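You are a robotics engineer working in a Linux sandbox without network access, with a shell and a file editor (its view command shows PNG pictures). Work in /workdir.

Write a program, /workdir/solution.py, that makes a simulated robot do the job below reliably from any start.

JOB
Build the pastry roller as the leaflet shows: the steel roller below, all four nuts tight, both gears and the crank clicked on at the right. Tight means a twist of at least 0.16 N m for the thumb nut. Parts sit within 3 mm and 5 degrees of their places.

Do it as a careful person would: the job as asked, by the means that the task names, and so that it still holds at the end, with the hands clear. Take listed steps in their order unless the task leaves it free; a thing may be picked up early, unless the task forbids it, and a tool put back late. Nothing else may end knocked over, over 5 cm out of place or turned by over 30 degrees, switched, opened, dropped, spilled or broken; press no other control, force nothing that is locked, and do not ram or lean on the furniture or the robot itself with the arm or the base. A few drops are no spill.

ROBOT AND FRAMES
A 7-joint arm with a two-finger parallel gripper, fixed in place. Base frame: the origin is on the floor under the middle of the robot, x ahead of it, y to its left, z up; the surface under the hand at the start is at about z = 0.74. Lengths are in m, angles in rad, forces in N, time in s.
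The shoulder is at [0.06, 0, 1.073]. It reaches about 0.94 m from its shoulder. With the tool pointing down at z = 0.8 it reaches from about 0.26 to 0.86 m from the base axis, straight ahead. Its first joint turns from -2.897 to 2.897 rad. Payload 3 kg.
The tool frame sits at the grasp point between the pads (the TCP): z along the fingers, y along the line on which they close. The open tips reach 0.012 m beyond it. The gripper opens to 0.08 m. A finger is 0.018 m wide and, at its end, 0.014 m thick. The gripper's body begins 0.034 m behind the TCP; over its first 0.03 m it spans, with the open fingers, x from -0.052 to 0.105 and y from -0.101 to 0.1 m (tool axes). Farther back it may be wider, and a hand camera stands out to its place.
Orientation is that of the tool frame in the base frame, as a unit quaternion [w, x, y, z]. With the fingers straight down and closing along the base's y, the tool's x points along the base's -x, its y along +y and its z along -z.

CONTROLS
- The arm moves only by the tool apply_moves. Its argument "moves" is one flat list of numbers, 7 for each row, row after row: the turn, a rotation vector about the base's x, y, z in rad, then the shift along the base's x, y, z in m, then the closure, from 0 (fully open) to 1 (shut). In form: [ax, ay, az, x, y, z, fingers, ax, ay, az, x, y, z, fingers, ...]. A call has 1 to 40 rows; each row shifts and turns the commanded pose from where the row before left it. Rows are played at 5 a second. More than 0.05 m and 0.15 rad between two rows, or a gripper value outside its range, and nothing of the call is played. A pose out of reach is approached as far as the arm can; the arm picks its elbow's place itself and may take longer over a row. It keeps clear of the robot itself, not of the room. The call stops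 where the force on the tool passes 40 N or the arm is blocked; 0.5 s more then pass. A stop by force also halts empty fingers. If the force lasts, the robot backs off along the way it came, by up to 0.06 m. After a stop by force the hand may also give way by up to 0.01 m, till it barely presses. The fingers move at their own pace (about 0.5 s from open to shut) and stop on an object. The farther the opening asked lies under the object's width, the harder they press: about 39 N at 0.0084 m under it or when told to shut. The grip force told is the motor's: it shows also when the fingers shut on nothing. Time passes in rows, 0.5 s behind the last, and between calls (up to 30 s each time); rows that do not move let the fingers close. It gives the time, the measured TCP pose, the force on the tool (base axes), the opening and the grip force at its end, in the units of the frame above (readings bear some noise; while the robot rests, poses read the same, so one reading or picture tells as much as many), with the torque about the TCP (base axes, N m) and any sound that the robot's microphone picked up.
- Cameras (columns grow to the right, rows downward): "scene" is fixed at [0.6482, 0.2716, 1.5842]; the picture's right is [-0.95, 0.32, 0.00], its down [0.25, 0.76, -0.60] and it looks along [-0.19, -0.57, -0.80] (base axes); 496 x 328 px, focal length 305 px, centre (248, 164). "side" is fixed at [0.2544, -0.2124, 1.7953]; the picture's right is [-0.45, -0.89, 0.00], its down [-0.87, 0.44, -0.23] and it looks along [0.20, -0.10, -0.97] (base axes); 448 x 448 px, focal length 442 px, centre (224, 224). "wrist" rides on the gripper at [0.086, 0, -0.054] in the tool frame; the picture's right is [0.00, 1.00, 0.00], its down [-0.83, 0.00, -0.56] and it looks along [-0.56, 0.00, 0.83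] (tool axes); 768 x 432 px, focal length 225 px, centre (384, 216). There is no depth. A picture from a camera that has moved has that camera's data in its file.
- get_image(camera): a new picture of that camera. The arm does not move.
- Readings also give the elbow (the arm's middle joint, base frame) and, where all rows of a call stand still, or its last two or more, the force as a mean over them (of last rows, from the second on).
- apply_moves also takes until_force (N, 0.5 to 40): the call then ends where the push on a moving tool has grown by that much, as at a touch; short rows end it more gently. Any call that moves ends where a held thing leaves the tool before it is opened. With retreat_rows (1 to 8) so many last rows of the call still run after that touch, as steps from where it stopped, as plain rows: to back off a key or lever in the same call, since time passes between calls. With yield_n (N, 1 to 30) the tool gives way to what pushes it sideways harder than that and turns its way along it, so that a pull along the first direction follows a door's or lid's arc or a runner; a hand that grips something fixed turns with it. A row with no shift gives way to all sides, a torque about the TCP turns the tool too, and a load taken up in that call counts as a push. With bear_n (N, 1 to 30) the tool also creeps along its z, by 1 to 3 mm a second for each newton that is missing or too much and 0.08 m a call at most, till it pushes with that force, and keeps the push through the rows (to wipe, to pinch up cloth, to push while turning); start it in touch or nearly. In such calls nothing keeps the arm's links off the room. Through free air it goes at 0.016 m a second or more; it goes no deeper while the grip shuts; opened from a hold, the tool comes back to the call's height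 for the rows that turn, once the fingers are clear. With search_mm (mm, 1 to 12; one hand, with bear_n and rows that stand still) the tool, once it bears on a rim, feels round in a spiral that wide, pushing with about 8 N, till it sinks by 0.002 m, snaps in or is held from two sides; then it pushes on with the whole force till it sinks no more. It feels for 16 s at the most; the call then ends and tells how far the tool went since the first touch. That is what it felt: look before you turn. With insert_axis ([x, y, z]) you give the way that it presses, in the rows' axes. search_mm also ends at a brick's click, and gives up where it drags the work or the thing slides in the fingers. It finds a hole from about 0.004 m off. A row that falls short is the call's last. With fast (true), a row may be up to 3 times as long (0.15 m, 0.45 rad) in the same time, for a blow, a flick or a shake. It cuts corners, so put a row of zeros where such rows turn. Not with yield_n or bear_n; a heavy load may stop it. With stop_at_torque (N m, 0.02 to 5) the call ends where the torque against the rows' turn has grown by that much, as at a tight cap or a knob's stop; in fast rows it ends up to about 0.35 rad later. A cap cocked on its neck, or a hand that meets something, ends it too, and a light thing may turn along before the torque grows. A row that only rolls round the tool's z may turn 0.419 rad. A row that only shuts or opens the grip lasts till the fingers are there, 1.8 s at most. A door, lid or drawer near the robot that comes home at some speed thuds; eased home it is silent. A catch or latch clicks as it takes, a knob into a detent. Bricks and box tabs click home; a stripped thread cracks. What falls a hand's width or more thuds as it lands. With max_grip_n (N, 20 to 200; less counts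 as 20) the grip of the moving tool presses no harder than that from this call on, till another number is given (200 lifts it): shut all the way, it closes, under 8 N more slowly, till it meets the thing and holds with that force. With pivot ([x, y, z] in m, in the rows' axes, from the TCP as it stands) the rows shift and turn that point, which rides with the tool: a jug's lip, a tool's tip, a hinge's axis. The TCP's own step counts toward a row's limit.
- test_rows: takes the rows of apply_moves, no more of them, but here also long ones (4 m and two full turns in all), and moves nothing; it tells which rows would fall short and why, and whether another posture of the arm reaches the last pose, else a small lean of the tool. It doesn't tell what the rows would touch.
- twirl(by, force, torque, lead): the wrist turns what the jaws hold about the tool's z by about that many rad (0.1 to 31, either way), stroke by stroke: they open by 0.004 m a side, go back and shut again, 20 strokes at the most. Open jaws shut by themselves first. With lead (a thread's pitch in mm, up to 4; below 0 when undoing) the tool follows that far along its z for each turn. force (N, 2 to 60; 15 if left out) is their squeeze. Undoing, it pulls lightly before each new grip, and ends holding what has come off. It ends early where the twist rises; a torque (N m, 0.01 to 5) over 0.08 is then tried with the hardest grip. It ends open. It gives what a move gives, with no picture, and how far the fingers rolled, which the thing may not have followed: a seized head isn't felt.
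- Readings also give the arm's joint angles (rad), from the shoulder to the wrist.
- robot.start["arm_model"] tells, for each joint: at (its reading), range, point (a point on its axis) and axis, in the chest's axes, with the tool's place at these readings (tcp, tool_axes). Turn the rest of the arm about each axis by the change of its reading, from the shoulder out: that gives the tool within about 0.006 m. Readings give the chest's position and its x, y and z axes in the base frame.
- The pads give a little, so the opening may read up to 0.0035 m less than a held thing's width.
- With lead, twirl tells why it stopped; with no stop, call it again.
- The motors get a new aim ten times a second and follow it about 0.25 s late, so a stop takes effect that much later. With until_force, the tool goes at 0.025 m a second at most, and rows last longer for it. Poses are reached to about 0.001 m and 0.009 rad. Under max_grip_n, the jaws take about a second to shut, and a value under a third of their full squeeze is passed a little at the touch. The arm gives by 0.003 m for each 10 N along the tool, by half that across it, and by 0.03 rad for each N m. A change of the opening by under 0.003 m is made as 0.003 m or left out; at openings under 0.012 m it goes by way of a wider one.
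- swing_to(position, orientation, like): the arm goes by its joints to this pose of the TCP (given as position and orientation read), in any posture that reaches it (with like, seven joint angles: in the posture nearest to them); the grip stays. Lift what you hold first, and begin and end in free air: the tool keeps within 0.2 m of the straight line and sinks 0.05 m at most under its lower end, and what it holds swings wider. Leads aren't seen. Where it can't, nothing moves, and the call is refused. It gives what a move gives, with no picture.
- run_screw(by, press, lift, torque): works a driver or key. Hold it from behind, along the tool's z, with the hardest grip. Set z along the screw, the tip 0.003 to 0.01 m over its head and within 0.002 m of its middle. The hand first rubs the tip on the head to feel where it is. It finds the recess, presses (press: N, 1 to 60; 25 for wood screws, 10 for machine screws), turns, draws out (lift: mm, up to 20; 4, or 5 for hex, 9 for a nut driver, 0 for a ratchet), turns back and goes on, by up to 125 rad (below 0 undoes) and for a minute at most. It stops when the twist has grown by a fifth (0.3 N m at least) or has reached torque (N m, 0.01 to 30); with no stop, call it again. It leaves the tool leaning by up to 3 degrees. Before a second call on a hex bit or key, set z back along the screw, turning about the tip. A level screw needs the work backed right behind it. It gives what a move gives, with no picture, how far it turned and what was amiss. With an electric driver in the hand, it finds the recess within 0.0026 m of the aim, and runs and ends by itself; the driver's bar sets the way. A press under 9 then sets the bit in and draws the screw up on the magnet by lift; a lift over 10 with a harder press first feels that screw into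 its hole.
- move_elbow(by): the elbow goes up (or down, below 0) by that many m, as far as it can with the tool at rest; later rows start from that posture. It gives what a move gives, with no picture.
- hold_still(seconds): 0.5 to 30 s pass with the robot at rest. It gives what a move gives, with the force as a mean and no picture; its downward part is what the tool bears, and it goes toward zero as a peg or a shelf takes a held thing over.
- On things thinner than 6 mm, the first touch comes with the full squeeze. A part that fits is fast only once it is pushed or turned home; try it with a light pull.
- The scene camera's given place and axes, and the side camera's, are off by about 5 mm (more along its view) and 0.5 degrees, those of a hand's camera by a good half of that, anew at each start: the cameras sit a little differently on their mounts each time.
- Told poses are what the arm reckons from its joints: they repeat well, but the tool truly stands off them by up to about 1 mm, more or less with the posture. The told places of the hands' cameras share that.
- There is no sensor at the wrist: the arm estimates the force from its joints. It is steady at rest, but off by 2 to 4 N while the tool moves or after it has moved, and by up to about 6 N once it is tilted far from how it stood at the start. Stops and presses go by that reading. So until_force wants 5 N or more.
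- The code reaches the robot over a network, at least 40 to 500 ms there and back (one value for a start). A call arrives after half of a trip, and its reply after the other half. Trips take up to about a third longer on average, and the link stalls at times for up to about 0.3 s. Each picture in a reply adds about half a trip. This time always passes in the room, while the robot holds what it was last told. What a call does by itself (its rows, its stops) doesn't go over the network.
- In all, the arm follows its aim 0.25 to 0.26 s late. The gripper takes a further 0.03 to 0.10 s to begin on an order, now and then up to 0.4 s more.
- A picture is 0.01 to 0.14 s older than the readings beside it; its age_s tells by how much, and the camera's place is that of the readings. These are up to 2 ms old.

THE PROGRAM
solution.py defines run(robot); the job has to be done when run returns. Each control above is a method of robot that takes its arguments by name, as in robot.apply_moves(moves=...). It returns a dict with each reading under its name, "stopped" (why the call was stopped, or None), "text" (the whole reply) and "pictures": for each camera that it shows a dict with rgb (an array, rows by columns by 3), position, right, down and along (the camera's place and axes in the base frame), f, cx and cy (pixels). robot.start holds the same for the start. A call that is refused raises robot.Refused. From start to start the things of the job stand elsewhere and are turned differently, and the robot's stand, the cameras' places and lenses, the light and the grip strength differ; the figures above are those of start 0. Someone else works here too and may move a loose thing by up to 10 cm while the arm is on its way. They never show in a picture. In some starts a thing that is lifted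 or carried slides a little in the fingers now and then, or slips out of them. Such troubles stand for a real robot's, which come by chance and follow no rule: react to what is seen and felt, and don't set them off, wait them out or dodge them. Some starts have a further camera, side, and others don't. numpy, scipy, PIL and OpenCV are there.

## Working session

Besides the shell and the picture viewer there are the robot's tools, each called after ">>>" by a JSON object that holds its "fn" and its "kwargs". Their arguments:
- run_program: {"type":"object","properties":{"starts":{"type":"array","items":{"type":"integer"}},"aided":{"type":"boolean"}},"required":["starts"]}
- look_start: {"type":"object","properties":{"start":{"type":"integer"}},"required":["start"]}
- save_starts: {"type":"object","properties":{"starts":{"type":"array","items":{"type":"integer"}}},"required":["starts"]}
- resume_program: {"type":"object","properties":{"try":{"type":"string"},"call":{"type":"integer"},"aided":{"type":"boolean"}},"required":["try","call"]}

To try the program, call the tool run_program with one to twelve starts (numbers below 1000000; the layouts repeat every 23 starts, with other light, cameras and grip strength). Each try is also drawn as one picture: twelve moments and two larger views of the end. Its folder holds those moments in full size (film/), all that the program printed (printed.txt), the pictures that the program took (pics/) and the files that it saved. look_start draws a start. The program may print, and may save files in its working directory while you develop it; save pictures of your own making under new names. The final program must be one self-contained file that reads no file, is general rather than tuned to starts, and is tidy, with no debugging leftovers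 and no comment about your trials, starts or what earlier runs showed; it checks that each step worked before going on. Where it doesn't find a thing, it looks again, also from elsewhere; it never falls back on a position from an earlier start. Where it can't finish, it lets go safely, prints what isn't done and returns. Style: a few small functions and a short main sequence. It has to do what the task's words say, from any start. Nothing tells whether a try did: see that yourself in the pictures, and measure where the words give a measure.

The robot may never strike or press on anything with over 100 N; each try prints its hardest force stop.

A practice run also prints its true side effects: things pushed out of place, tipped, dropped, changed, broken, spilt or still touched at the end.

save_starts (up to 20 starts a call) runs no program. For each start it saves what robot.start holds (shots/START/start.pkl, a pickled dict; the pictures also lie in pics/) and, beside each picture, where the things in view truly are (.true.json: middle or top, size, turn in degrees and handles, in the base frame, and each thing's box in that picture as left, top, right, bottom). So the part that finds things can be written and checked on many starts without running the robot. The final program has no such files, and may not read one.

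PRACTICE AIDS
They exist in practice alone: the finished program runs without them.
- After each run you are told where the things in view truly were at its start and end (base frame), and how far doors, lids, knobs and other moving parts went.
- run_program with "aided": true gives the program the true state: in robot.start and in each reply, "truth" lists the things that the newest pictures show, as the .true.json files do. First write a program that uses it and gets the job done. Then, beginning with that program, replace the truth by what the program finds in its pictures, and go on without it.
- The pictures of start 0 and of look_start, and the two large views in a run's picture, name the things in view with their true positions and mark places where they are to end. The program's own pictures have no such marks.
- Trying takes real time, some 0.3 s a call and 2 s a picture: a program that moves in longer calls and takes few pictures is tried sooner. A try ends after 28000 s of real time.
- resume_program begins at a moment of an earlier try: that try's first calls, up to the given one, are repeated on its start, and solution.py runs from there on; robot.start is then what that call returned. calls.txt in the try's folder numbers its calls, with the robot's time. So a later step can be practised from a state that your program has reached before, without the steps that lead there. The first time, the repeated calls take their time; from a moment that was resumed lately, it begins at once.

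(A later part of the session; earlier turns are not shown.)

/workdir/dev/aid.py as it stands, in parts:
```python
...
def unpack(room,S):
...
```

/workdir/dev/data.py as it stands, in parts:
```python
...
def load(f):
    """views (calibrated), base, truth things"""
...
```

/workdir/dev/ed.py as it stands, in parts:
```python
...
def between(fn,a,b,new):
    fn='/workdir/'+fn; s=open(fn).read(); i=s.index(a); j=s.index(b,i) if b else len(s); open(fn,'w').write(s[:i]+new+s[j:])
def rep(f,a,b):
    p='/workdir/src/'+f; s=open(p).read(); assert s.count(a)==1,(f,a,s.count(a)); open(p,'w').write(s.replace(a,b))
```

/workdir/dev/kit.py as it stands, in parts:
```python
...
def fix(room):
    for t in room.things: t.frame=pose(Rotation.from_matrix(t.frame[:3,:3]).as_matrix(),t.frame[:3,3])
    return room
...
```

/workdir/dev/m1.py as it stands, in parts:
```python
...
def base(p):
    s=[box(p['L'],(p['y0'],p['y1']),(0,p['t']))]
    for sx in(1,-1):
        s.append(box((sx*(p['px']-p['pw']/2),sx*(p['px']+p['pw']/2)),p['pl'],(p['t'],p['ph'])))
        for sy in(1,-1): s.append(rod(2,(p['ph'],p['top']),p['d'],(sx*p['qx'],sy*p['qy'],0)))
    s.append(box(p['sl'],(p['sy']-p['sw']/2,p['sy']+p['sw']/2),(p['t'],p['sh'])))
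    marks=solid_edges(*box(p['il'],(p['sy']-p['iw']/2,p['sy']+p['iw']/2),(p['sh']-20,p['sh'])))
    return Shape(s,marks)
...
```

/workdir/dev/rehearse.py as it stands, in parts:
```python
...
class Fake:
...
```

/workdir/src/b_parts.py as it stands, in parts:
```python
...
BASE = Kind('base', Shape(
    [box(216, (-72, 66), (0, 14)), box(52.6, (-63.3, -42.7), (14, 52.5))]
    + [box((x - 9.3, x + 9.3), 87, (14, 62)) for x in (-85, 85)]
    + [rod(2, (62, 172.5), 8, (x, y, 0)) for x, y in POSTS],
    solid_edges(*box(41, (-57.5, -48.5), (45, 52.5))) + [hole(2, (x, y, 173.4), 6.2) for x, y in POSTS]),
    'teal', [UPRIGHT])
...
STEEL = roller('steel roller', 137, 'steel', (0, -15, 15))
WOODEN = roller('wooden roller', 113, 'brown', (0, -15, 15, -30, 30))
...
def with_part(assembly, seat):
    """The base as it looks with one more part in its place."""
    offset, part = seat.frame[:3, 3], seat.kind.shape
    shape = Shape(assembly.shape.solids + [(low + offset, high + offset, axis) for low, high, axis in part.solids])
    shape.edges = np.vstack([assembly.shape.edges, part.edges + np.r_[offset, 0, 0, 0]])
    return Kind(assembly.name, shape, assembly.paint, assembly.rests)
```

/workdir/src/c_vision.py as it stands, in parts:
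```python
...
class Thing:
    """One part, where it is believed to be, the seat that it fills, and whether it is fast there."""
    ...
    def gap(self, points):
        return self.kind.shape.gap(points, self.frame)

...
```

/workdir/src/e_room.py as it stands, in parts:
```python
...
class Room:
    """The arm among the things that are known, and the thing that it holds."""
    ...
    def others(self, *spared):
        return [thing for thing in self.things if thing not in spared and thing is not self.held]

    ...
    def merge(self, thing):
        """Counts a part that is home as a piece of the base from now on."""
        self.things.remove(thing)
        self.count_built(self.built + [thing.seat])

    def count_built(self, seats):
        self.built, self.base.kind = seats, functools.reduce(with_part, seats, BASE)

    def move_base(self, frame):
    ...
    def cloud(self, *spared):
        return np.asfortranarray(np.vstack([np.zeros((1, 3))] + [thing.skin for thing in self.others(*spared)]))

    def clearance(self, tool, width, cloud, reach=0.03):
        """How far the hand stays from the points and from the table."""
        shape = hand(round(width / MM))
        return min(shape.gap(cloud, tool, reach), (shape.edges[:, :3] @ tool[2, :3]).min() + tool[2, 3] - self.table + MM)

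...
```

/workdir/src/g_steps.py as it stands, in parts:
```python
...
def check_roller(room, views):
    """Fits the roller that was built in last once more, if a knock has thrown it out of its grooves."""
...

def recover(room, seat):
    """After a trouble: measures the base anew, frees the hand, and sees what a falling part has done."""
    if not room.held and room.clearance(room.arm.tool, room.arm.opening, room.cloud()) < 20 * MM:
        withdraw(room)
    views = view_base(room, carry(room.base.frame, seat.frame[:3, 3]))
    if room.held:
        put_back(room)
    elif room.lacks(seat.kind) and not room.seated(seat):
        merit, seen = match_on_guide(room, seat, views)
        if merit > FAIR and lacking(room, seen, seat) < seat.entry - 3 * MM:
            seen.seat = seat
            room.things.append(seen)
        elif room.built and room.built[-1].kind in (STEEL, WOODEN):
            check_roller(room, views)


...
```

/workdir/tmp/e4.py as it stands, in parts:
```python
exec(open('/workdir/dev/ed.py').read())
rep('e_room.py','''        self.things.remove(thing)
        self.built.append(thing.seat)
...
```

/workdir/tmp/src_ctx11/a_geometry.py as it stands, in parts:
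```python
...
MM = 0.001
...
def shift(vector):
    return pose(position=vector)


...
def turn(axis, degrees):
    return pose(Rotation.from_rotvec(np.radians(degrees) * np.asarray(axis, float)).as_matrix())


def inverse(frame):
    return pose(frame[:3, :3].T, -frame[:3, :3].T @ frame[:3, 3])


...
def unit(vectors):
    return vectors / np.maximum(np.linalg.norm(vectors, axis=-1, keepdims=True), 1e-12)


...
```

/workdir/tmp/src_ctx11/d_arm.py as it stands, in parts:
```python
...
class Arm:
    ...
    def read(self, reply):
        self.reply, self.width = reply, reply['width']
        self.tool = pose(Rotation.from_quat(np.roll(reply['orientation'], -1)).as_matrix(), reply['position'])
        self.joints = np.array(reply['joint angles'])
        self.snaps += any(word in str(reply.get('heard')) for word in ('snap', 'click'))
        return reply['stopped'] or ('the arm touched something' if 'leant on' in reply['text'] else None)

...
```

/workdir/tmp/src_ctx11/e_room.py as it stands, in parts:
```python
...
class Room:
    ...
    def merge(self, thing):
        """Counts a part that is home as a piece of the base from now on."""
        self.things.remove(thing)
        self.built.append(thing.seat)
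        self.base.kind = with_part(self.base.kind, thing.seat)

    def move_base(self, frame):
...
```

```bash
cd /workdir; cat dev/kit.py; cat dev/rehearse.py; cat src/h_main.py; diff src/g_steps.py tmp/src_ctx11/g_steps.py
```

```text
exec(open('/workdir/dev/look.py').read().replace("__name__=='__main__':\n    ims","False:\n    ims"))
def fix(room):
    for t in room.things: t.frame=pose(Rotation.from_matrix(t.frame[:3,:3]).as_matrix(),t.frame[:3,3])
    return room
def state(run,tag): return fix(load_room(_g.glob(f'/workdir/runs/{run}/state_{tag}_*')[0]))
def chain(room,seat):
    for k in range(5):
        t0=time.time(); plan=plan_step(room,seat)
        if not plan: print('NONE',f'{time.time()-t0:.0f}s'); return False
        plan.thing.frame=plan.place.tool@inverse(plan.hold.frame)
        print(plan.thing.kind.name,bool(plan.goal.seat),round(plan.cost,1),rel(np.eye(4),plan.hold.frame).round(0),plan.thing.frame[2,:3].round(1),f'{time.time()-t0:.0f}s',flush=True)
        if plan.goal.seat: return True
def truth_things(s):
    T={}
    for f in _g.glob(f'/workdir/shots/{s}/pics/*.true.json'):
        for t in json.load(open(f))['things']: T[(t['name'],tuple(np.round(t['centre'],2)))]=t
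    return list(T.values())
def middle(th):
    sh=th.kind.shape; return carry(th.frame,(sh.low.min(0)+sh.high.max(0))/2)
def compare(room,s):
    T=truth_things(s%23); out=[]
    for th in room.things:
        c=[np.array(t['centre']) for t in T if t['name']==th.kind.name]
        if len(c)==KIT[th.kind]>0:
            d=min(np.linalg.norm(x-middle(th)) for x in c)
            if d>0.005: out.append(f'{th.kind.name} {d*1000:.0f}mm {middle(th).round(2)}')
    return out,[k.name for k in KIT if room.lacks(k)],[t.kind.name for t in room.things if t.kind is LEAFLET]
def survey_views(run,room):
    n=int(_g.glob(f'/workdir/runs/{run}/state_0_*')[0].split('_')[-1][:-4])
    k=sum(1 for l in open(f'/workdir/runs/{run}/calls.log') if 'get_image' in l and int(l.split()[0][1:])<=n)
    fs=[f for f in sorted(_g.glob(f'/workdir/runs/{run}/pics/*wrist.png'),key=picno) if not f.split('/')[-1].startswith('000')][:k]
    return [run_view(f,room.lens) for f in fs]
def views_between(run,lens,n0,n1):
    L=[l for l in open(f'/workdir/runs/{run}/calls.log')]; W={}; w=0.08; ns=[]
    for l in L:
        if '| width: ' in l: w=float(l.split('| width: ')[1].split()[0])
        if 'get_image' in l: ns.append((int(l.split()[0][1:]),w))
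    fs=[f for f in sorted(_g.glob(f'/workdir/runs/{run}/pics/*wrist.png'),key=picno) if picno(f)]
    fs=fs[len(fs)-len(ns):]
    return [run_view(f,lens,max(w,1e-4)) for f,(n,w) in zip(fs,ns) if n0<=n<=n1]
def top(room,th,size=480,half=0.25,hands=()):
    im=np.full((size,size,3),235,np.uint8); c=th.heart[:2]; k=size/(2*half)
    P=[(t.skin,t is th) for t in room.things]+[(carry(h,hand(20).skin),2) for h in hands]
    pts=np.vstack([np.c_[p,np.full(len(p),f)] for p,f in P]); pts=pts[np.argsort(pts[:,2]+10*(pts[:,3]==1))]
    for x,y,z,f in pts:
        u,v=int(size/2-(y-c[1])*k),int(size/2-(x-c[0])*k); g=int(np.clip((z-0.74)/0.25,0,1)*255)
        cv2.circle(im,(u,v),2,(255,0,0) if f==1 else (255,160,0) if f==2 else (0,g,255-g),-1)
    s=room.arm.model.shoulder[:2]-c; s=s/np.linalg.norm(s)*60; cv2.arrowedLine(im,(70,70),(int(70-s[1]),int(70-s[0])),(0,0,0),2)
    return im
def quiet_chain(room,seat):
    out=[]
    for k in range(6):
        plan=plan_step(room,seat)
        if not plan: return out+['NONE']
        th=plan.thing
        if not plan.hold: th.frame=plan.place.tool@inverse(plan.pick.tool)@th.frame; out.append('drag%.0f'%(1000*apart(plan.pick.tool,plan.place.tool)[0])); continue
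        th.frame=plan.place.tool@inverse(plan.hold.frame); out.append(f'{th.kind.name[:4]}{plan.cost:.0f}')
        if plan.goal.seat: return out
        c=((th.frame@th.kind.twins)[:,2,:3]@np.array(th.kind.lies)[:,2,:3].T).max(0)
        if c.max()<0.99: th.frame=shift(room.on_table(th.heart))@th.kind.lies[c.argmax()]; out.append('tips')
    return out+['LOOP']
exec(open('/workdir/dev/lib.py').read())
class Fake:
    def __init__(s,st): s.start=st
def truth_room(s):
    st=pickle.load(open(f'/workdir/shots/{s}/start.pkl','rb')); room=Room(Fake(st)); T={}
    for f in _g.glob(f'/workdir/shots/{s}/pics/*.true.json'):
        for t in json.load(open(f))['things']: T[(t['name'],tuple(t['centre']))]=t
    return room
def rehearse(room,name):
    out=[]; t0=time.time()
    for seat in SEATS:
        if not room.loose(seat.kind): out.append(f'{seat.kind.name[:5]}:MISSING'); continue
        for k in range(5):
            plan=plan_step(room,seat)
            if not plan: out.append(f'{seat.kind.name[:5]}:NONE'); th=room.loose(seat.kind)[0]; th.frame=goal_at(room,seat).frames[0]; th.seat=seat; room.merge(th); break
            plan.thing.frame=shift(0*Z)@plan.place.tool@inverse(plan.hold.frame)
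            if plan.goal.seat:
                plan.thing.seat=seat; room.merge(plan.thing); out.append(f'{plan.cost:.1f}'); break
            out.append(f'[{plan.thing.kind.name[:5]} {plan.cost:.1f}]')
    print(name,' '.join(out),f'{time.time()-t0:.0f}s',flush=True)
def load_room(fn):
    S=pickle.load(open(fn,'rb')); room=Room(Fake(S['start'])); unpack(room,S); return room
if __name__=='__main__':
    for fn in sys.argv[1:]: rehearse(load_room(fn),fn.split('/')[1][4:])


# ---------------------------------------------------------------- the job

def stand_clear(room):
    """Sets down whatever is held and takes the hand up, away from the work."""
    for _ in range(3):
        with contextlib.suppress(Trouble):
            if room.held:
                put_back(room)
            top = room.climb(room.arm.joints, room.table + 0.3, room.cloud())
            if top is not None:
                room.arm.move(room.arm.model.forward(top)[0])
            return


def run(robot):
    room = Room(robot)
    try:
        survey(room)
        for seat in SEATS:
            fill(room, seat)
        print('The pastry roller is built.')
    except Trouble as trouble:
        print(f'Stopped because {trouble}. Not fitted:', ', '.join(seat.kind.name for seat in SEATS[len(room.built):]))
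    stand_clear(room)
36c36
<         return min(MARGIN, *(room.clearance(tool, arm.opening, cloud) for tool in poses)) - MARGIN * (not reached)
---
>         return min(MARGIN, *(room.clearance(tool, arm.opening, cloud) for tool in poses)) - (not reached)
40c40
<     arm.move(shift(distance * way) @ arm.aim, pace=0.01, until_force=18)
---
>     arm.move(shift(distance * way) @ arm.aim, pace=0.015)
312,325d311
< def check_roller(room, views):
<     """Fits the roller that was built in last once more, if a knock has thrown it out of its grooves."""
<     built, seat = room.built, room.built[-1]
<     home = room.base.frame @ seat.frame
<     room.count_built(built[:-1])
<     seen = recognise(room, seat.kind, [(view, home[:3, 3] - 0.02 * Z, 0.03) for view in views], views)
<     if seen and np.abs(carry(inverse(home) @ seen.frame, np.outer((-0.085, 0.085), X))[:, 1:]).max() > 5 * MM:
<         print(f'{seat.kind.name}: it was knocked out of its grooves')
<         room.admit(seen)
<         fill(room, seat)
<     else:
<         room.count_built(built)
< 
< 
327c313
<     """After a trouble: measures the base anew, frees the hand, and sees what a falling part has done."""
---
>     """After a trouble: measures the base anew, frees the hand, and notices a part that fell onto its guide."""
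338,339d323
<         elif room.built and room.built[-1].kind in (STEEL, WOODEN):
<             check_roller(room, views)
358c342
<         return shove(room, plan) if plan.thing in room.fresh else room.forget(plan.thing)
---
>         return shove(room, plan)
```

```bash
cd /workdir; python3 - <<'E'
exec(open('dev/ed.py').read())
between('src/g_steps.py','def check_roller(','def recover(','')
rep('g_steps.py','''        elif room.built and room.built[-1].kind in (STEEL, WOODEN):
            check_roller(room, views)
''','')
rep('g_steps.py','frees the hand, and sees what a falling part has done.','frees the hand, and notices a part that fell onto its guide.')
rep('e_room.py','''        self.count_built(self.built + [thing.seat])

    def count_built(self, seats):
        self.built, self.base.kind = seats, functools.reduce(with_part, seats, BASE)
''','''        self.built.append(thing.seat)
        self.base.kind = with_part(self.base.kind, thing.seat)
''')
E
diff src/e_room.py tmp/src_ctx11/e_room.py; python3 dev/build.py; cat dev/look.py | head -60; cat dev/full.py | head -80; grep -n "sight" runs/047_start191/log.txt | head -40
```

```text
exec(open('/workdir/dev/rehearse.py').read().replace("__name__=='__main__'","False"))
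def note(*a,**k): print(*a)
def picno(f): return int(f.split('/')[-1].split('_')[0])
def load_v(d,n):
    D=pickle.load(open(f'{d}/v{n}.pkl','rb')); S=D['state']; room=Room(Fake(S['start'])); unpack(room,S)
    fs=sorted(_g.glob(d+'/pics/*wrist.png'),key=picno); 
    if len(fs)>1 and fs[0].split('/')[-1].startswith('000'): fs=fs[1:]
    v=None
    for f in fs[max(0,D['pic']-8):D['pic']+1]:
        j=json.load(open(f[:-4]+'.json')); j=j.get('camera',j) if isinstance(j.get('camera'),dict) else j
        if np.allclose(j['position'],D['told'][:3,3],atol=1e-7): v=run_view(f,S['lens'],D['width']); v.file=f
    room.arm.tool=room.arm.aim=v.tool; room.arm.width=D['width']; room.arm.joints=D.get('joints',room.arm.model.posture(v.tool))
    return room,v,[Thing(ALLK[k],f) for k,f in D['extra']]
if __name__=='__main__':
    ims=[]
    for a in sys.argv[1:]:
        d,n=a.split(':'); room,v,ex=load_v(_g.glob('/workdir/runs/'+d)[0],n)
        th=ex or ([room.held] if room.held else [])
        ims.append(draw(v,th+[t for t in room.things if t not in th and t.kind is not LEAFLET and not (ex and t.seat and t.kind is ex[0].kind and np.linalg.norm(t.heart-ex[0].heart)<0.05)],zoom=[0] if th else None,size=480))
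    save(ims,cols=min(3,len(ims)))
_R={}
def note(*a,view=None,things=None):
    room=_R['room']
    if view is True: view=room.look()
    tag=''
    if view is not None:
        _R['n']=_R.get('n',0)+1; tag=f"[{_R['n']}]"
        _pk.dump(dict(told=view.told,camera=view.camera,focal=view.focal,centre=view.centre,width=room.arm.width,pic=_R['pic'],joints=room.arm.joints,state=pack(room),extra=[(t.kind.name,t.frame) for t in things or []]),open(f"v{_R['n']}.pkl",'wb'))
    if a[0]=='spot':
        sh=things[0].kind.shape; c=carry(things[0].frame,(sh.low.min(0)+sh.high.max(0))/2)
        tag='err %.0f '%(1000*min([np.linalg.norm(np.array(t['centre'])-c) for t in _R.get('truth') or [] if t['name']==a[1]]+[0.999]))+tag
    with open('log.txt','a') as f: print(f'#{room.robot.n}',*[np.array2string(x,separator=' ',precision=1).replace('  ',' ') if isinstance(x,np.ndarray) else x for x in a],tag,file=f)
def true_err(room,seat):
    T=[t for t in _R.get('truth') or [] if t['name']==seat.kind.name]
    if not T: return None
    d=[carry(inverse(room.base.frame),np.array(t['centre']))-seat.frame[:3,3] for t in T]
    return (min(d,key=np.linalg.norm)*1000).round(1)
def dev_room(robot):
    rec=Rec(robot); room=Room(rec); _R['room']=room; _R['pic']=0
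    gi=rec.get_image
    def get_image(**k):
        r=gi(**k); _R['truth']=r.get('truth'); _R['pic']+=1; return r
    rec.get_image=get_image
    return room
def dev_build(room,first=0,last=99):
    t0=_tm.process_time(); w0=_tm.time()
    try:
        for i,seat in list(enumerate(SEATS))[first:last]:
            _pk.dump(pack(room),open(f'state_{i}_{room.robot.n}.pkl','wb')); note('SEAT',i,seat.kind.name,f'cpu {_tm.process_time()-t0:.0f} wall {_tm.time()-w0:.0f} rss {__import__("resource").getrusage(0).ru_maxrss>>10}')
            fill(room,seat)
            note('TRUE',true_err(room,seat))
        stand_clear(room); note('END',view=True); print('done')
    except Trouble as e: print('GAVE UP',e); note('GAVE UP',e)
    finally: _pk.dump(pack(room),open(f'state_end_{room.robot.n}.pkl','wb'))
7:#99 sight 0.85 0.94 [-0.1 0.1 0.1 -0.1 -0.1 0.7] [2]
16:#147 sight 0.92 0.87 [-0.  0.4 0.1 -0.2 -0. -0.3] [6]
17:#151 sight 0.91 0.9 [-0.  0.2 0.  0.1 0. -0.1] [7]
19:#153 sight 0.9 0.91 [-0.  0.1 0.  0.1 -0. -0. ] [8]
20:#155 sight 0.88 0.88 [ 0. -0. 0. 0. -0. -0.] [9]
21:#157 sight 0.84 0.88 [ 0. -0.1 -0.1 0.  0. -0.1] [10]
29:#168 sight 0.94 0.97 [-0. -0. -0.  1.2 -0.  0.6] [12]
37:#204 sight 0.92 0.95 [-0.  0.3 0. -0. -0.  0.6] [15]
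38:#208 sight 0.98 0.98 [ 0.  0.1 0.  0.1 -0. -0. ] [16]
40:#210 sight 0.98 0.98 [ 0.  0.1 0.  0.1 -0. -0. ] [17]
41:#212 sight 0.97 0.97 [-0. 0. -0. 0. 0. 0.] [18]
42:#214 sight 0.91 0.91 [-0. -0.  0.1 -0. -0.1 -0.1] [19]
50:#226 sight 0.61 0.6 [ 0. -0.3 0.3 0.3 0.  0.4] [21]
51:#231 sight 0.57 0.58 [-0. -0.  0.  0. -0.1 0.1] [22]
53:#233 sight 0.6 0.61 [ 0.  0.1 0. -0. -0.  0.1] [23]
54:#235 sight 0.66 0.64 [ 0.  0.1 0.  0. -0.  0. ] [24]
55:#237 sight 0.66 0.66 [-0. -0.1 -0. -0.  0.  0.1] [25]
63:#249 sight 0.58 0.58 [-0.3 0.5 0.  0.7 -0.2 0. ] [27]
72:#300 sight 0.65 0.77 [0.7 0.3 0.6 1.6 0.6 0.1] [31]
73:#307 sight 0.71 0.82 [ 0.3 0.4 0.1 0.4 -0.3 -0.6] [32]
75:#309 sight 0.82 0.81 [ 0. -0.  0.  0.1 -0.  0. ] [33]
76:#311 sight 0.85 0.85 [ 0. -0.1 0.1 0.  0.1 -0.1] [34]
77:#313 sight 0.67 0.86 [ 0.3 0.1 0.6 -0.3 0.3 0.2] [35]
85:#328 sight 0.97 0.97 [-0.1 0.2 0.1 0.6 -0.  0.4] [37]
86:#332 sight 0.98 0.99 [-0.  0.1 -0.  0.1 -0. -0.1] [38]
88:#334 sight 0.97 0.96 [ 0. -0. 0. -0. -0. 0.] [39]
89:#336 sight 0.97 0.97 [-0.1 -0.  0.1 -0. -0.  0. ] [40]
90:#338 sight 0.83 0.86 [ 0.  0. -0.1 -0.  0.1 0. ] [41]
92:#340 sight 0.92 0.91 [ 0. 0. -0. 0. 0. -0.] [42]
```

```bash
cd /workdir; cat src/a_geometry.py | sed -n 60,190p; cat src/b_parts.py
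```

```text
    return pose(Rotation.from_rotvec(step[:3]).as_matrix() @ frame[:3, :3], frame[:3, 3] + step[3:])


def apart(first, second):
    """Distance in metres and angle in degrees between two poses."""
    step = twist(first, second)
    return np.linalg.norm(step[3:]), np.degrees(np.linalg.norm(step[:3]))


# ---------------------------------------------------------------- shapes (sizes in mm)

def box(x, y, z):
    """A solid from three spans; a single number is a width about zero."""
    spans = np.array([(-s / 2, s / 2) if np.isscalar(s) else s for s in (x, y, z)]) * MM
    return spans.min(1), spans.max(1), -1


def rod(axis, span, diameter, at=(0, 0, 0)):
    spans = [span if i == axis else (at[i] - diameter / 2, at[i] + diameter / 2) for i in range(3)]
    return (*box(*spans)[:2], axis)


def line(start, end, spacing=4 * MM):
    count = int(np.clip(round(np.linalg.norm(end - start) / spacing), 2, 24))
    points = start + np.outer((np.arange(count) + 0.5) / count, end - start)
    return np.c_[points, np.tile(unit(end - start), (count, 1))]


def ring(axis, centre, radius):
    count = 16 if radius < 7 * MM else 24 if radius < 15 * MM else 40
    angle = (np.arange(count)[:, None] + 0.5) * 2 * np.pi / count
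    u, v = np.eye(3)[(axis + 1) % 3], np.eye(3)[(axis + 2) % 3]
    return np.c_[centre + radius * (np.cos(angle) * u + np.sin(angle) * v), np.cos(angle) * v - np.sin(angle) * u]


def hole(axis, centre, diameter):
    return ring(axis, np.array(centre) * MM, diameter / 2 * MM)


def solid_edges(low, high, axis):
    if axis >= 0:
        radius = (high - low)[axis - 1] / 2
        ends = [np.where(np.arange(3) == axis, end, (low + high) / 2) for end in (low, high)]
        return [ring(axis, end, radius) for end in ends]
    corners = [np.where(bits, high, low) for bits in itertools.product((0, 1), repeat=3)]
    return [line(corners[i], corners[i + d]) for d in (1, 2, 4) for i in range(8) if not i & d]


def solid_skin(low, high, axis):
    spacing = max(5 * MM, np.max(high - low) / 40)
    ticks = [np.linspace(a, b, int((b - a) / spacing) + 2 + (axis not in (-1, i))) for i, (a, b) in enumerate(zip(low, high))]
    points = np.stack(np.meshgrid(*ticks), -1).reshape(-1, 3)
    points = points[((points == low) | (points == high)).any(1)]
    if axis >= 0:
        out = (points - (low + high) / 2) * (np.arange(3) != axis)
        points += unit(out) * np.abs(out).max(1, keepdims=True) - out
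    return points


class Shape:
    """Boxes and rods along the axes of a part's own frame, with the edges that they show."""

    def __init__(self, solids, marks=(), plain=()):
        self.low, self.high, self.axis = (np.array(column) for column in zip(*solids, *plain))
        self.edges = np.vstack([edge for solid in solids for edge in solid_edges(*solid)] + list(marks))
        self.rods = [solid for solid in solids if solid[2] >= 0]
        self.solids, self.heart = [*solids, *plain], (self.low[0] + self.high[0]) / 2
        self.corners = np.vstack([np.where(bits, self.high, self.low) for bits in itertools.product((0, 1), repeat=3)])

    def skin(self):
        return np.vstack([solid_skin(*solid) for solid in self.solids])

    def spots(self):
        """Scattered points on the first solid."""
        points = solid_skin(*self.solids[0])
        return points[np.arange(150) * 7919 % len(points)]

    def lying(self, rotation):
        """The pose in which the shape, turned so, touches the floor of its frame."""
        return shift(-carry(rotation, self.skin)[:, 2].min() * Z) @ rotation

    def gap(self, points, frame, reach=0.03):
        """The distance of the nearest point from the shape in a pose, up to a reach; below zero if it lies within."""
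        local = frame[:3, :3].T @ points.T - (frame[:3, 3] @ frame[:3, :3])[:, None]
        near = (local > self.low.min(0)[:, None] - reach) & (local < self.high.max(0)[:, None] + reach)
        local, half = local.compress(near[0] & near[1] & near[2], axis=1), (self.high - self.low) / 2
        middle = local[:, None] - (self.low + half).T[..., None]
        beyond = np.abs(middle) - half.T[..., None]
        for i in np.flatnonzero(self.axis >= 0):
            axis = self.axis[i]
            beyond[axis - 1, i] = np.sqrt(middle[axis - 1, i] ** 2 + middle[axis - 2, i] ** 2) - half[i, axis - 1]
            beyond[axis - 2, i] = -1
        outside = np.maximum(beyond, 0)
        return min(np.sqrt(np.einsum('ijk,ijk->jk', outside, outside).min(initial=reach ** 2)), reach) or beyond.max(0).min()

    def hides(self, points, eye, grow=-0.2 * MM):
        """Which of the points lie in or behind the shape, as seen from the eye."""
        ray = eye - points
        ray = np.where(np.abs(ray) < 1e-9, 1e-9, ray)[:, None]
        first = (self.low - grow - points[:, None]) / ray
        second = (self.high + grow - points[:, None]) / ray
        near = np.maximum(np.minimum(first, second).max(2), 0)
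        far = np.minimum(np.maximum(first, second).min(2), 1)
        for i in np.flatnonzero(self.axis >= 0):
            across = np.arange(3) != self.axis[i]
            start, way = (points - (self.low[i] + self.high[i]) / 2)[:, across], ray[:, 0, across]
            radius = (self.high[i] - self.low[i])[across][0] / 2 + grow
            square = (way ** 2).sum(1)
            middle = -(start * way).sum(1) / square
            half = np.sqrt(np.maximum(middle ** 2 - ((start ** 2).sum(1) - radius ** 2) / square, 0))
            near[:, i], far[:, i] = np.maximum(near[:, i], middle - half), np.minimum(far[:, i], middle + half)
        return (far > near).any(1)

    def contours(self, eye):
        """Points and directions of all edges, with the outlines that the rods show to the eye."""
        edges = [self.edges]
        for low, high, axis in self.rods:
            along, radius = np.eye(3)[axis], (high - low)[axis - 1] / 2
            centre, half = (low + high) / 2, along * (high - low) / 2
            sight = (eye - centre) * (1 - along)
            cosine = min(radius / max(np.linalg.norm(sight), 1e-9), 1)
            for sign in (1, -1):
                out = cosine * unit(sight) + sign * np.sqrt(1 - cosine ** 2) * np.cross(along, unit(sight))
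                edges.append(line(centre + radius * out - half, centre + radius * out + half))
        return np.vstack(edges)

    def outline(self, eye):
        edges = self.contours(eye)
        return edges[~self.hides(edges[:, :3], eye)]


# ---------------------------------------------------------------- the parts (sizes in mm)

POSTS = [(x, y) for x in (-85, 85) for y in (-30, 30)]
POST_TOP = 173 * MM
UPRIGHT, HALF_TURN, UPSIDE_DOWN = np.eye(4), turn(Z, 180), turn(X, 180)
ALL_ROUND = range(-180, 180, 15)
Hold = collections.namedtuple('Hold', 'frame width cost')


def holds(centre, width, closing, approach, tilts=ALL_ROUND, cost=0.0):
    """Tool poses in a part's frame about one closing line, with the hand either way round."""
    ways = [(side * closing, turn(closing, tilt)[:3, :3] @ approach) for tilt in tilts for side in (1, -1)]
    return [Hold(at(*centre) @ pose(np.array([np.cross(y, z), y, z]).T), width * MM, cost) for y, z in ways]


def pushes(face, tilts):
    """Tool poses in which the fingers, astride the shaft, touch a hub's outer face with the corners of their tips."""
    return [hold for tilt in tilts
            for hold in holds(carry(turn(Y, tilt), np.array([9, 0, 11.6])) + face * X, 5, Y, -Z, [tilt])]


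def spins(axis):
    return [turn(axis, angle) for angle in ALL_ROUND if angle]


class Kind:
    """A sort of part, with its shape, its paint and its holds.

    Rests are its poses as it comes with the kit; lies are those on the bare table.
    Twins are the turns that leave it looking the same; fits are further turns in which it goes on its seat.
    A crisp part shows nearly all of its edges. From close by, a part may show only some of them truly.
    The hand may meet a light part askew, in the holds that cost as much as given or more.
    """

    def __init__(self, name, shape, paint, rests, lies=(), twins=(), fits=(), holds=(), pushes=(),
                 askew=np.inf, crisp=False, close=None):
        self.name, self.shape, self.close, self.paint = name, shape, close or shape, paint
        self.holds, self.pushes, self.askew, self.crisp = holds, pushes, askew, crisp
        self.twins, self.fits = np.array([UPRIGHT, *twins]), np.array([UPRIGHT, *fits])
        self.rests, self.lies = rests, [shape.lying(rotation) for rotation in lies]
        self.postures = rests + [lie for lie in self.lies if not any(np.allclose(lie, rest, atol=MM) for rest in rests)]

    def alike(self, first, second):
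        """Whether the part looks the same when turned as in either pose."""
        return np.abs((first @ self.twins - second)[:, :3, :3]).max((1, 2)).min() < 0.01

    def leans(self):
        """Poses in which the part may lean on something, spread evenly between its lies."""
        frames = list(self.lies)
        for pitch, roll in itertools.product(range(-90, 91, 10), range(0, 360, 10)):
            rotation = turn(X, pitch) @ turn(Y, roll)
            if ((rotation @ self.twins)[:, 2, :3] @ np.array(frames)[:, 2, :3].T).max() < 0.945:
                frames.append(self.shape.lying(rotation))
        return frames[len(self.lies):]

    def spares(self):
        """Holds across any solid that fits between the fingers, for when the part lies awkwardly."""
        found = []
        for low, high, axis in self.shape.solids[:2 if len(self.twins) < 9 else 1]:
            size, middle = (high - low) / MM, (high + low) / 2 / MM
            sides = (0, -1, 1, -0.5, 0.5)[:1 + 2 * (size.max() > 42) + 2 * (size.max() > 100)]
            ends = [side * max(size.max() / 2 - 12, 0) * np.eye(3)[size.argmax()] for side in sides]
            rolls = (0, 45) if axis >= 0 and len(self.twins) < 9 else (0,)
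            for closing, end, roll in itertools.product(np.flatnonzero(size < 56), ends, rolls):
                place = at(*(middle + end)) @ turn(np.eye(3)[axis], roll)
                found += [hold._replace(frame=place @ hold.frame @ at(z=-back)) for back in (3, 9)
                          for hold in holds((0, 0, 0), size[closing], np.eye(3)[closing], np.eye(3)[closing - 1],
                                            cost=6 + back / 6 + np.abs(end).max() / 30)]
        return found


def block(name, height, paint, grooves):
    top = height / 2
    marks = [hole(2, (0, y, z), 9.2) for y in (-30, 30) for z in (-top, top)]
    for side in grooves:
        marks += [line(np.array([-8, y, side * top]) * MM, np.array([8, y, side * top]) * MM, 1.6 * MM)
                  for y in (-6.3, 6.3)]
        arcs = np.vstack([hole(0, (x, 0, side * top), 12.6) for x in (-8, 8)])
        marks.append(arcs[np.abs(arcs[:, 2]) < top * MM])
    shape = Shape([box(16, 84, height)], marks)
    for side in grooves:
        points, along_y = shape.edges[:, :3] / MM, np.abs(shape.edges[:, 4]) > 0.999
        shape.edges = shape.edges[~(along_y & (np.abs(points[:, 1]) < 6.3) & (side * points[:, 2] > top - 0.1))]
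    grips = [hold for y in (0, 15, 33) for z in (top - 5, 5 - top) for hold in holds((0, y, z), 16, X, -Z, cost=y / 30)]
    grips = [hold._replace(cost=hold.cost * (1.5 + 0.5 * np.sign(hold.frame[1, 0]))) for hold in grips]
    grips += [hold for y in (15, 33) for x in (-8, 8) for hold in holds((x, y, 0), height, Z, -X, cost=1.5)]
    flips = [UPSIDE_DOWN, turn(Y, 180)] if len(grooves) == 2 else []
    lies = [UPRIGHT, turn(Y, 90), turn(X, 90)] + [UPSIDE_DOWN] * (not flips)
    return Kind(name, shape, paint, [at(z=top)], lies, twins=[HALF_TURN] + flips, holds=grips,
                pushes=holds((0, 0, top + 11.6), -10, X, -Z, [0]), askew=0, crisp=True)


def roller(name, reach, paint, offsets):
    shape = Shape([rod(0, 120, 40), rod(0, (60, 76), 18), rod(0, (-76, -60), 18), rod(0, (76, 94), 12),
                   rod(0, (-96, -76), 12), rod(0, (94, reach), 10)])
    grips = [hold for x in offsets for hold in holds((x, 0, 0), 40, Y, -Z, range(-30, 31, 15), abs(x) / 15)]
    return Kind(name, shape, paint, [at(z=28)], [UPRIGHT], twins=spins(X), holds=grips)


def gear(name, paint):
    shape = Shape([rod(0, 12, 42.5), rod(0, (6, 14), 22)], [hole(0, (x, 0, 0), 10.4) for x in (-6, 14)])
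    close = Shape(shape.solids[1:], [hole(0, (x, 0, 0), 10.4) for x in (-6, 14)] * 3, shape.solids[:1])
    grips = holds((9.5, 0, 3), 41, Y, -Z, range(20, 76, 5)) + holds((12, 0, 5), 41, Y, -Z, range(35, 61, 5), 0.2)
    grips += holds((5, 0, 5), 41, Y, -Z, (10, 15, 20), 0.3) + holds((0, 0, 5), 41, Y, -Z, (-15, 0), 1)
    grips += holds((-3, 0, 6), 41, Y, -Z, range(-60, -29, 5), 1)
    return Kind(name, shape, paint, [at(z=28)], [UPRIGHT, turn(Y, -90), turn(Y, 90)], twins=spins(X), holds=grips,
                pushes=pushes(14, range(10, 61, 5)), close=close)


def feed_table():
    shape = Shape([box(116, 54, (32, 36)), box(40, 8, (-52, 32)), box((-58, -54.5), 54, (36, 52)),
                   box((54.5, 58), 54, (36, 52))])
    grips = holds((0, 0, 39), 54, Y, -Z, range(-45, 46, 15))
    grips += [hold for y in (-18, 0, 18) for z in (50, 53)
              for hold in holds((56.2, y, z), 3.5, X, -Z, range(-90, 91, 15), z / 30)]
    grips += [hold for z in (-30, 0) for hold in holds((0, 0, z), 40, X, Z, range(-120, 121, 15), 2)]
    grips += [hold for y in (-18, 0, 18) for hold in holds((55, y, 42), 20, Z, -X, range(-90, 91, 15), 6)]
    tipped = turn(X, 74.7)
    return Kind('feed table', shape, 'mirror', [at(z=52), at(z=62), shape.lying(tipped)], [tipped, UPSIDE_DOWN],
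                [HALF_TURN], holds=grips, pushes=holds((0, 0, 47.6), -10, Y, -Z, [0]), askew=6)


def cross_bar():
    shape = Shape([box(196, 20, 8)], [hole(2, (x, 0, z), 9.3) for x in (-85, 85) for z in (-4, 4)])
    grips = [hold for x in (0, -20, 20) for z in (5, 10)
             for hold in holds((x, 0, z), 20, Y, -Z, range(-45, 46, 15), abs(x) / 20 + z / 10)]
    return Kind('cross bar', shape, 'red', [at(z=16)], [UPRIGHT], twins=[HALF_TURN, UPSIDE_DOWN, turn(Y, 180)],
                holds=grips, pushes=holds((0, 0, 15.6), -10, Y, -Z, [0]), crisp=True)


def thumb_nut():
    shape = Shape([rod(2, (-3.5, 8.5), 27.6), rod(2, (-8.5, -3.5), 18)], [hole(2, (0, 0, z), 8.6) for z in (-8.5, 8.5)])
    grips = holds((0, 0, 5.5), 28, Y, -Z, (0,)) + holds((0, 0, 9), 28, Y, -Z, (10, 20, 30), 3)
    grips += holds((4, 0, 9), 28, Y, -Z, range(30, 61, 5), 3) + holds((4, 0, -8), 28, Y, Z, range(-55, -29, 5), 3)
    grips += holds((15.5, 0, 0), 17, Z, -X, (0,), 8) + holds((0, 0, -9), 28, Y, Z, (-15, 0, 15), 8)
    grips += [hold for z in (-6, 9) for hold in holds((6, 0, z), 28, Y, -X, range(-45, 46, 15), 8)]
    return Kind('thumb nut', shape, 'black', [at(z=8.5)], [UPRIGHT, turn(Y, 90), UPSIDE_DOWN], twins=spins(Z),
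                holds=grips, crisp=True)


def crank():
    shape = Shape([rod(0, (21, 64), 22, (0, 0, -60)), rod(0, (0, 23), 22), box((15, 20), 13, (-66, -11))],
                  [hole(0, (0, 0, 0), 10)])
    sides = [turn(X, 90), turn(X, -90)]
    grips = [hold._replace(frame=at(z=-60) @ turn(X, spin) @ hold.frame) for spin in range(0, 360, 45)
             for up in (4, 7) for hold in holds((39, 0, up), 22, Y, -Z, range(-45, 46, 15), up / 6)]
    grips += [hold for side in (1, -1) for x, z, width in ((11.5, 0, 23), (17.5, -30, 5))
              for hold in holds((x, 7 * side, z), width, X, -side * Y, range(-45, 46, 15), 3)]
    return Kind('crank', shape, 'wood', [shape.lying(side) for side in sides], sides, fits=spins(X), holds=grips,
                pushes=pushes(23, range(10, 61, 5)))


BASE = Kind('base', Shape(
    [box(216, (-72, 66), (0, 14)), box(52.6, (-63.3, -42.7), (14, 52.5))]
    + [box((x - 9.3, x + 9.3), 87, (14, 62)) for x in (-85, 85)]
    + [rod(2, (62, 172.5), 8, (x, y, 0)) for x, y in POSTS],
    solid_edges(*box(41, (-57.5, -48.5), (45, 52.5))) + [hole(2, (x, y, 173.4), 6.2) for x, y in POSTS]),
    'teal', [UPRIGHT])
LEAFLET = Kind('leaflet', Shape([box(420, (0, 2), (0, 300))]), 'cream', [at(z=4) @ turn(X, -30)])
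HOLDER = Kind('holder', Shape([box(80, 70, (0, 9)), box(53, 21, (9, 34.5))], solid_edges(*box(41, 9, (25, 34.5)))),
              'wood', [UPRIGHT], [UPRIGHT], twins=[HALF_TURN])
BOTTOM, DOUBLE = block('bottom bearing', 22, 'yellow', [1]), block('double bearing', 41.6, 'white', [1, -1])
COVER = block('bearing cover', 24, 'black', [-1])
STEEL = roller('steel roller', 137, 'steel', (0, -15, 15))
WOODEN = roller('wooden roller', 113, 'brown', (0, -15, 15, -30, 30))
YELLOW, BLUE = gear('yellow gear', 'yellow'), gear('blue gear', 'blue')
FEED, BAR, NUT, CRANK = feed_table(), cross_bar(), thumb_nut(), crank()

# The low wooden stands on which some parts come.
RACK, CRADLE, TRESTLE = (Kind('stand', Shape([box(x, y, (0, 6))]), 'wood', [UPRIGHT])
                         for x, y in ((144, 76), (54, 64), (130, 56)))
STANDS = {STEEL: RACK, WOODEN: RACK, YELLOW: CRADLE, BLUE: CRADLE, BAR: TRESTLE}

# A seat: the part's place on the base, the way in, how far before its place the part meets its guide,
# how far before its place it may be let go to slide the rest, how far short it may stop, and the push in N.
Seat = collections.namedtuple('Seat', 'kind frame way entry slide leeway push', defaults=(0, 2.5 * MM, 12))
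PITCH, CLICKING = 1.25, (BLUE, YELLOW, CRANK)


def on_posts(kind, x, y, z):
    top, bottom = z * MM + kind.shape.high[:, 2].max(), z * MM + kind.shape.low[:, 2].min()
    return Seat(kind, at(x, y, z), -Z, POST_TOP - bottom, max(POST_TOP - top - 4 * MM, 0))


SEATS = [*(on_posts(BOTTOM, x, 0, 73) for x in (-85, 85)),
         Seat(STEEL, at(z=84), -Z, 10 * MM, 0),
         Seat(FEED, at(0, -53, 66), -Z, 38.5 * MM, 22 * MM),
         *(on_posts(DOUBLE, x, 0, 104.7) for x in (-85, 85)),
         Seat(WOODEN, at(z=125.3), -Z, 10 * MM, 0),
         *(on_posts(COVER, x, 0, 137.3) for x in (-85, 85)),
         *(on_posts(BAR, 0, y, 153.5) for y in (30, -30)),
         *(on_posts(NUT, x, y, 166)._replace(leeway=11.5 * MM, push=10) for x, y in POSTS),
         Seat(YELLOW, at(100, 0, 84), -X, 43 * MM, 27 * MM),
         Seat(BLUE, at(100, 0, 125.3), -X, 19 * MM),
         Seat(CRANK, at(114, 0, 84), -X, 23 * MM)]
KIT = collections.Counter([seat.kind for seat in SEATS] + [HOLDER])


def with_part(assembly, seat):
    """The base as it looks with one more part in its place."""
    offset, part = seat.frame[:3, 3], seat.kind.shape
    shape = Shape(assembly.shape.solids + [(low + offset, high + offset, axis) for low, high, axis in part.solids])
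    shape.edges = np.vstack([assembly.shape.edges, part.edges + np.r_[offset, 0, 0, 0]])
    return Kind(assembly.name, shape, assembly.paint, assembly.rests)
```

```bash
cd /workdir; grep -n "def pack" -A22 dev/*.py | head -60; sed -n 64,74p runs/047_start191/log.txt; grep -n "class Thing" -A32 src/*.py | cut -d- -f3- | head -50
```

```text
dev/aid.py:31:def pack(room):
dev/aid.py-32-    nm={v:k for k,v in ALLK.items()}; st={k:v for k,v in room.robot.start.items() if k not in('pictures','truth')}
dev/aid.py-33-    idx=lambda seat:[i for i,s in enumerate(SEATS) if s is seat]
dev/aid.py-34-    return dict(start=st,lens=room.lens,ground=room.ground,things=[(nm.get(t.kind,'base'),t.frame,idx(t.seat),t is room.held) for t in room.things],built=[idx(s)[0] for s in room.built],
dev/aid.py-35-                in_hand=room.in_hand,grip=room.grip,opening=room.arm.opening,aim=room.arm.aim,origin=room.origin,lost=[(nm[k],v) for k,v in room.lost])
dev/aid.py-36-def unpack(room,S):
dev/aid.py-37-    room.lens,room.ground,room.in_hand,room.grip,room.origin=S['lens'],S['ground'],S['in_hand'],S['grip'],S.get('origin'); room.arm.opening=S['opening']; room.lost=[(ALLK[k],v) for k,v in (S['lost'].items() if isinstance(S['lost'],dict) else S['lost'])]
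dev/aid.py-38-    if room.ground is not None and room.ground.ndim==2: room.ground=cv2.convexHull(np.float32(room.ground[:,:2]))
dev/aid.py-39-    for n,f,s,h in S['things']:
dev/aid.py-40-        t=Thing(ALLK[n],f); t.seat=SEATS[s[0]] if s else None; room.things.append(t)
dev/aid.py-41-        if h: room.held=t
dev/aid.py-42-        if t.kind is BASE: room.base=t
dev/aid.py-43-    if 'built' not in S:
dev/aid.py-44-        for t in [t for t in room.things if t.seat]: room.merge(t)
dev/aid.py-45-    for i in S.get('built',[]): room.built.append(SEATS[i]); room.base.kind=with_part(room.base.kind,SEATS[i])
#250 DROP feed table 0.92 [ 56. -54. 185.] 0.0 
#251 TROUBLE the feed table slipped out [28]
#265 base 0.68 0.69 [0. 0.3 0.4 0.8] [-0.  0.3 0.4 0.9] 
#278 spot feed table 0.68 [54. 37. 78.] [-0.  0.9 0.4] err 1 [29]
#291 spot feed table 0.67 [54. 37. 78.] [-0.  0.9 0.4] err 1 [30]
#291 plan feed table True 5.2 [ 80. -80. 62. 56. 18. 53.] 
#296 relook 0.68 [ 0.1 0.1 0.1 -0.2 -0.6 -0.6] 
#298 grip None 0.3 
#300 sight 0.65 0.77 [0.7 0.3 0.6 1.6 0.6 0.1] [31]
#307 sight 0.71 0.82 [ 0.3 0.4 0.1 0.4 -0.3 -0.6] [32]
#307 base 0.7 0.72 [-0.  0.4 -0.5 0. ] [-0.1 0.5 -0.5 0. ] 
src/c_vision.py:22:class Thing:
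    """One part, where it is believed to be, the seat that it fills, and whether it is fast there."""

    def __init__(self, kind, frame):
        self.kind, self.frame, self.seat, self.fast = kind, frame, None, False

    @property
    def skin(self):
        return carry(self.frame, self.kind.shape.skin)

    def gap(self, points):
        return self.kind.shape.gap(points, self.frame)

    @property
    def heart(self):
        return carry(self.frame, self.kind.shape.heart)

    def hides(self, points, eye, grow=-0.2 * MM):
        local = inverse(self.frame)
        return self.kind.shape.hides(carry(local, points), carry(local, eye), grow)


def fingers(width):
    half = width / 2 / MM
    return [box(x, (side * (half + inner), side * (half + outer)), z) for side in (1, -1)
            for x, inner, outer, z in ((18, 0, 14, (-8, 11.6)), (20, 2, 21, (-20, -8)), (22, 3, 28, (-35, -20)))]


class View:
    """A picture, kept in fine steps of shade. The lens is the camera's true pose in the frame of the told one."""

    def __init__(self, picture, width, lens):
        axes = np.array([picture['right'], picture['down'], picture['along']]).T
```

```bash
cd /workdir; cat > tmp/t131.py <<'E'
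exec(open('/workdir/dev/kit.py').read())
import re
WIDE=[Z]+[unit(Z+s*turn(Z,h)[:3,0]) for s in (0.3,0.9,2.5) for h in range(0,360,45)]
def gaps(room,tool,way,cloud,height=0.045):
    out=[]
    for r in np.linspace(6*MM,height,7):
        t=shift(r*way)@tool
        out.append(min(Thing(room.held.kind,t@room.in_hand).gap(cloud),room.clearance(t,room.grip,cloud)))
    return min(out)
for d in sorted(_g.glob('/workdir/runs/04[567]_start*')):
    L=open(d+'/log.txt').read().split('\n'); res=[]
    for i,l in enumerate(L):
        if ' grip ' in l and i+1<len(L):
            nx=[x for x in L[i+1:i+3] if ' sight ' in x]
            if not nx: continue
            n=re.findall(r'\[(\d+)\]$',nx[0].strip())[0]
            D=pickle.load(open(f'{d}/v{n}.pkl','rb')); S=D['state']; room=Room(Fake(S['start'])); unpack(room,S); fix(room)
            if not room.held: continue
            fr,tool=room.origin; room.in_hand=inverse(tool)@fr; cloud=room.cloud()
            g0=room.held.kind.shape.gap(cloud,fr); g=gaps(room,tool,Z,cloud)
            if g<1*MM:
                best=max(WIDE,key=lambda w:gaps(room,tool,w,cloud))
                res.append(f'{room.held.kind.name[:6]}[{n}] at0 {g0/MM:.1f} up {g/MM:.1f} best {gaps(room,tool,best,cloud)/MM:.1f} z{best[2]:.2f}')
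    print(d[-12:],' | '.join(res),flush=True)
E
OMP_NUM_THREADS=1 timeout 560 python3 tmp/t131.py
```

```text
045_start150 
045_start151 
045_start152 
045_start153 
045_start154 feed t[27] at0 -3.0 up -3.1 best -2.4 z0.74
045_start155 feed t[22] at0 -2.2 up -2.2 best -2.1 z0.74
045_start156 
045_start157 
046_start158 
046_start162 
046_start163 
046_start170 
046_start173 
046_start175 
046_start176 bottom[10] at0 -4.2 up 0.0 best 0.3 z0.37
046_start179 
047_start180 
047_start182 double[40] at0 -0.4 up -0.4 best 5.2 z0.37
047_start183 
047_start187 double[52] at0 -2.2 up -2.2 best 3.3 z0.37
047_start191 feed t[31] at0 -0.4 up -1.7 best -0.9 z0.96
047_start192 
047_start195 cross [93] at0 -4.0 up 0.3 best 0.3 z1.00 | thumb [137] at0 -1.0 up -3.6 best 1.4 z0.37
047_start197 
```

```bash
cd /workdir; cat > tmp/t132.py <<'E'
exec(open('/workdir/dev/kit.py').read())
import re
WIDE=[Z]+[unit(Z+s*turn(Z,h)[:3,0]) for s in (0.3,0.9,2.5) for h in range(0,360,45)]
def gaps(room,tool,way,cloud,height=0.045):
    out=[]
    for r in np.linspace(6*MM,height,7):
        t=shift(r*way)@tool; skin=Thing(room.held.kind,t@room.in_hand).skin
        out.append(min(min(o.gap(skin) for o in room.others()),room.clearance(t,room.grip,cloud)))
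    return min(out)
for d in sorted(_g.glob('/workdir/runs/04[4567]_start*')):
    L=open(d+'/log.txt').read().split('\n'); res=[]
    for i,l in enumerate(L):
        if ' grip ' in l and i+1<len(L):
            nx=[x for x in L[i+1:i+3] if ' sight ' in x]
            if not nx: continue
            n=re.findall(r'\[(\d+)\]$',nx[0].strip())[0]
            D=pickle.load(open(f'{d}/v{n}.pkl','rb')); S=D['state']; room=Room(Fake(S['start'])); unpack(room,S); fix(room)
            if not room.held: continue
            fr,tool=room.origin; room.in_hand=inverse(tool)@fr; cloud=room.cloud()
            g0=min(o.gap(Thing(room.held.kind,fr).skin) for o in room.others()); g=gaps(room,tool,Z,cloud)
            if g<0.5*MM:
                t0=time.time(); best=max(WIDE,key=lambda w:gaps(room,tool,w,cloud))
                res.append(f'{room.held.kind.name[:6]}[{n}] at0 {g0/MM:.1f} up {g/MM:.1f} best {gaps(room,tool,best,cloud)/MM:.1f} z{best[2]:.2f} {time.time()-t0:.1f}s')
    print(d[-12:],' | '.join(res),flush=True)
E
OMP_NUM_THREADS=1 timeout 560 python3 tmp/t132.py
```

```text
044_start138 thumb [3] at0 -0.9 up 0.4 best 3.6 z0.74 0.3s
045_start150 
045_start151 
045_start152 
045_start153 
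045_start154 feed t[27] at0 -7.8 up -9.5 best -8.2 z0.37 0.2s
045_start155 feed t[22] at0 -6.7 up -10.3 best -8.5 z0.96 0.2s
045_start156 
045_start157 
046_start158 
046_start162 
046_start163 
046_start170 
046_start173 
046_start175 
046_start176 bottom[10] at0 -1.6 up -0.0 best -0.0 z1.00 0.3s
046_start179 
047_start180 
047_start182 
047_start183 
047_start187 double[52] at0 -1.6 up -1.6 best 3.4 z0.37 0.2s
047_start191 feed t[31] at0 -0.6 up -10.3 best -2.0 z0.96 0.3s
047_start192 
047_start195 cross [93] at0 -2.8 up 0.1 best 0.1 z1.00 0.1s | thumb [137] at0 -1.1 up -3.6 best 1.3 z0.37 0.2s
047_start197 
```

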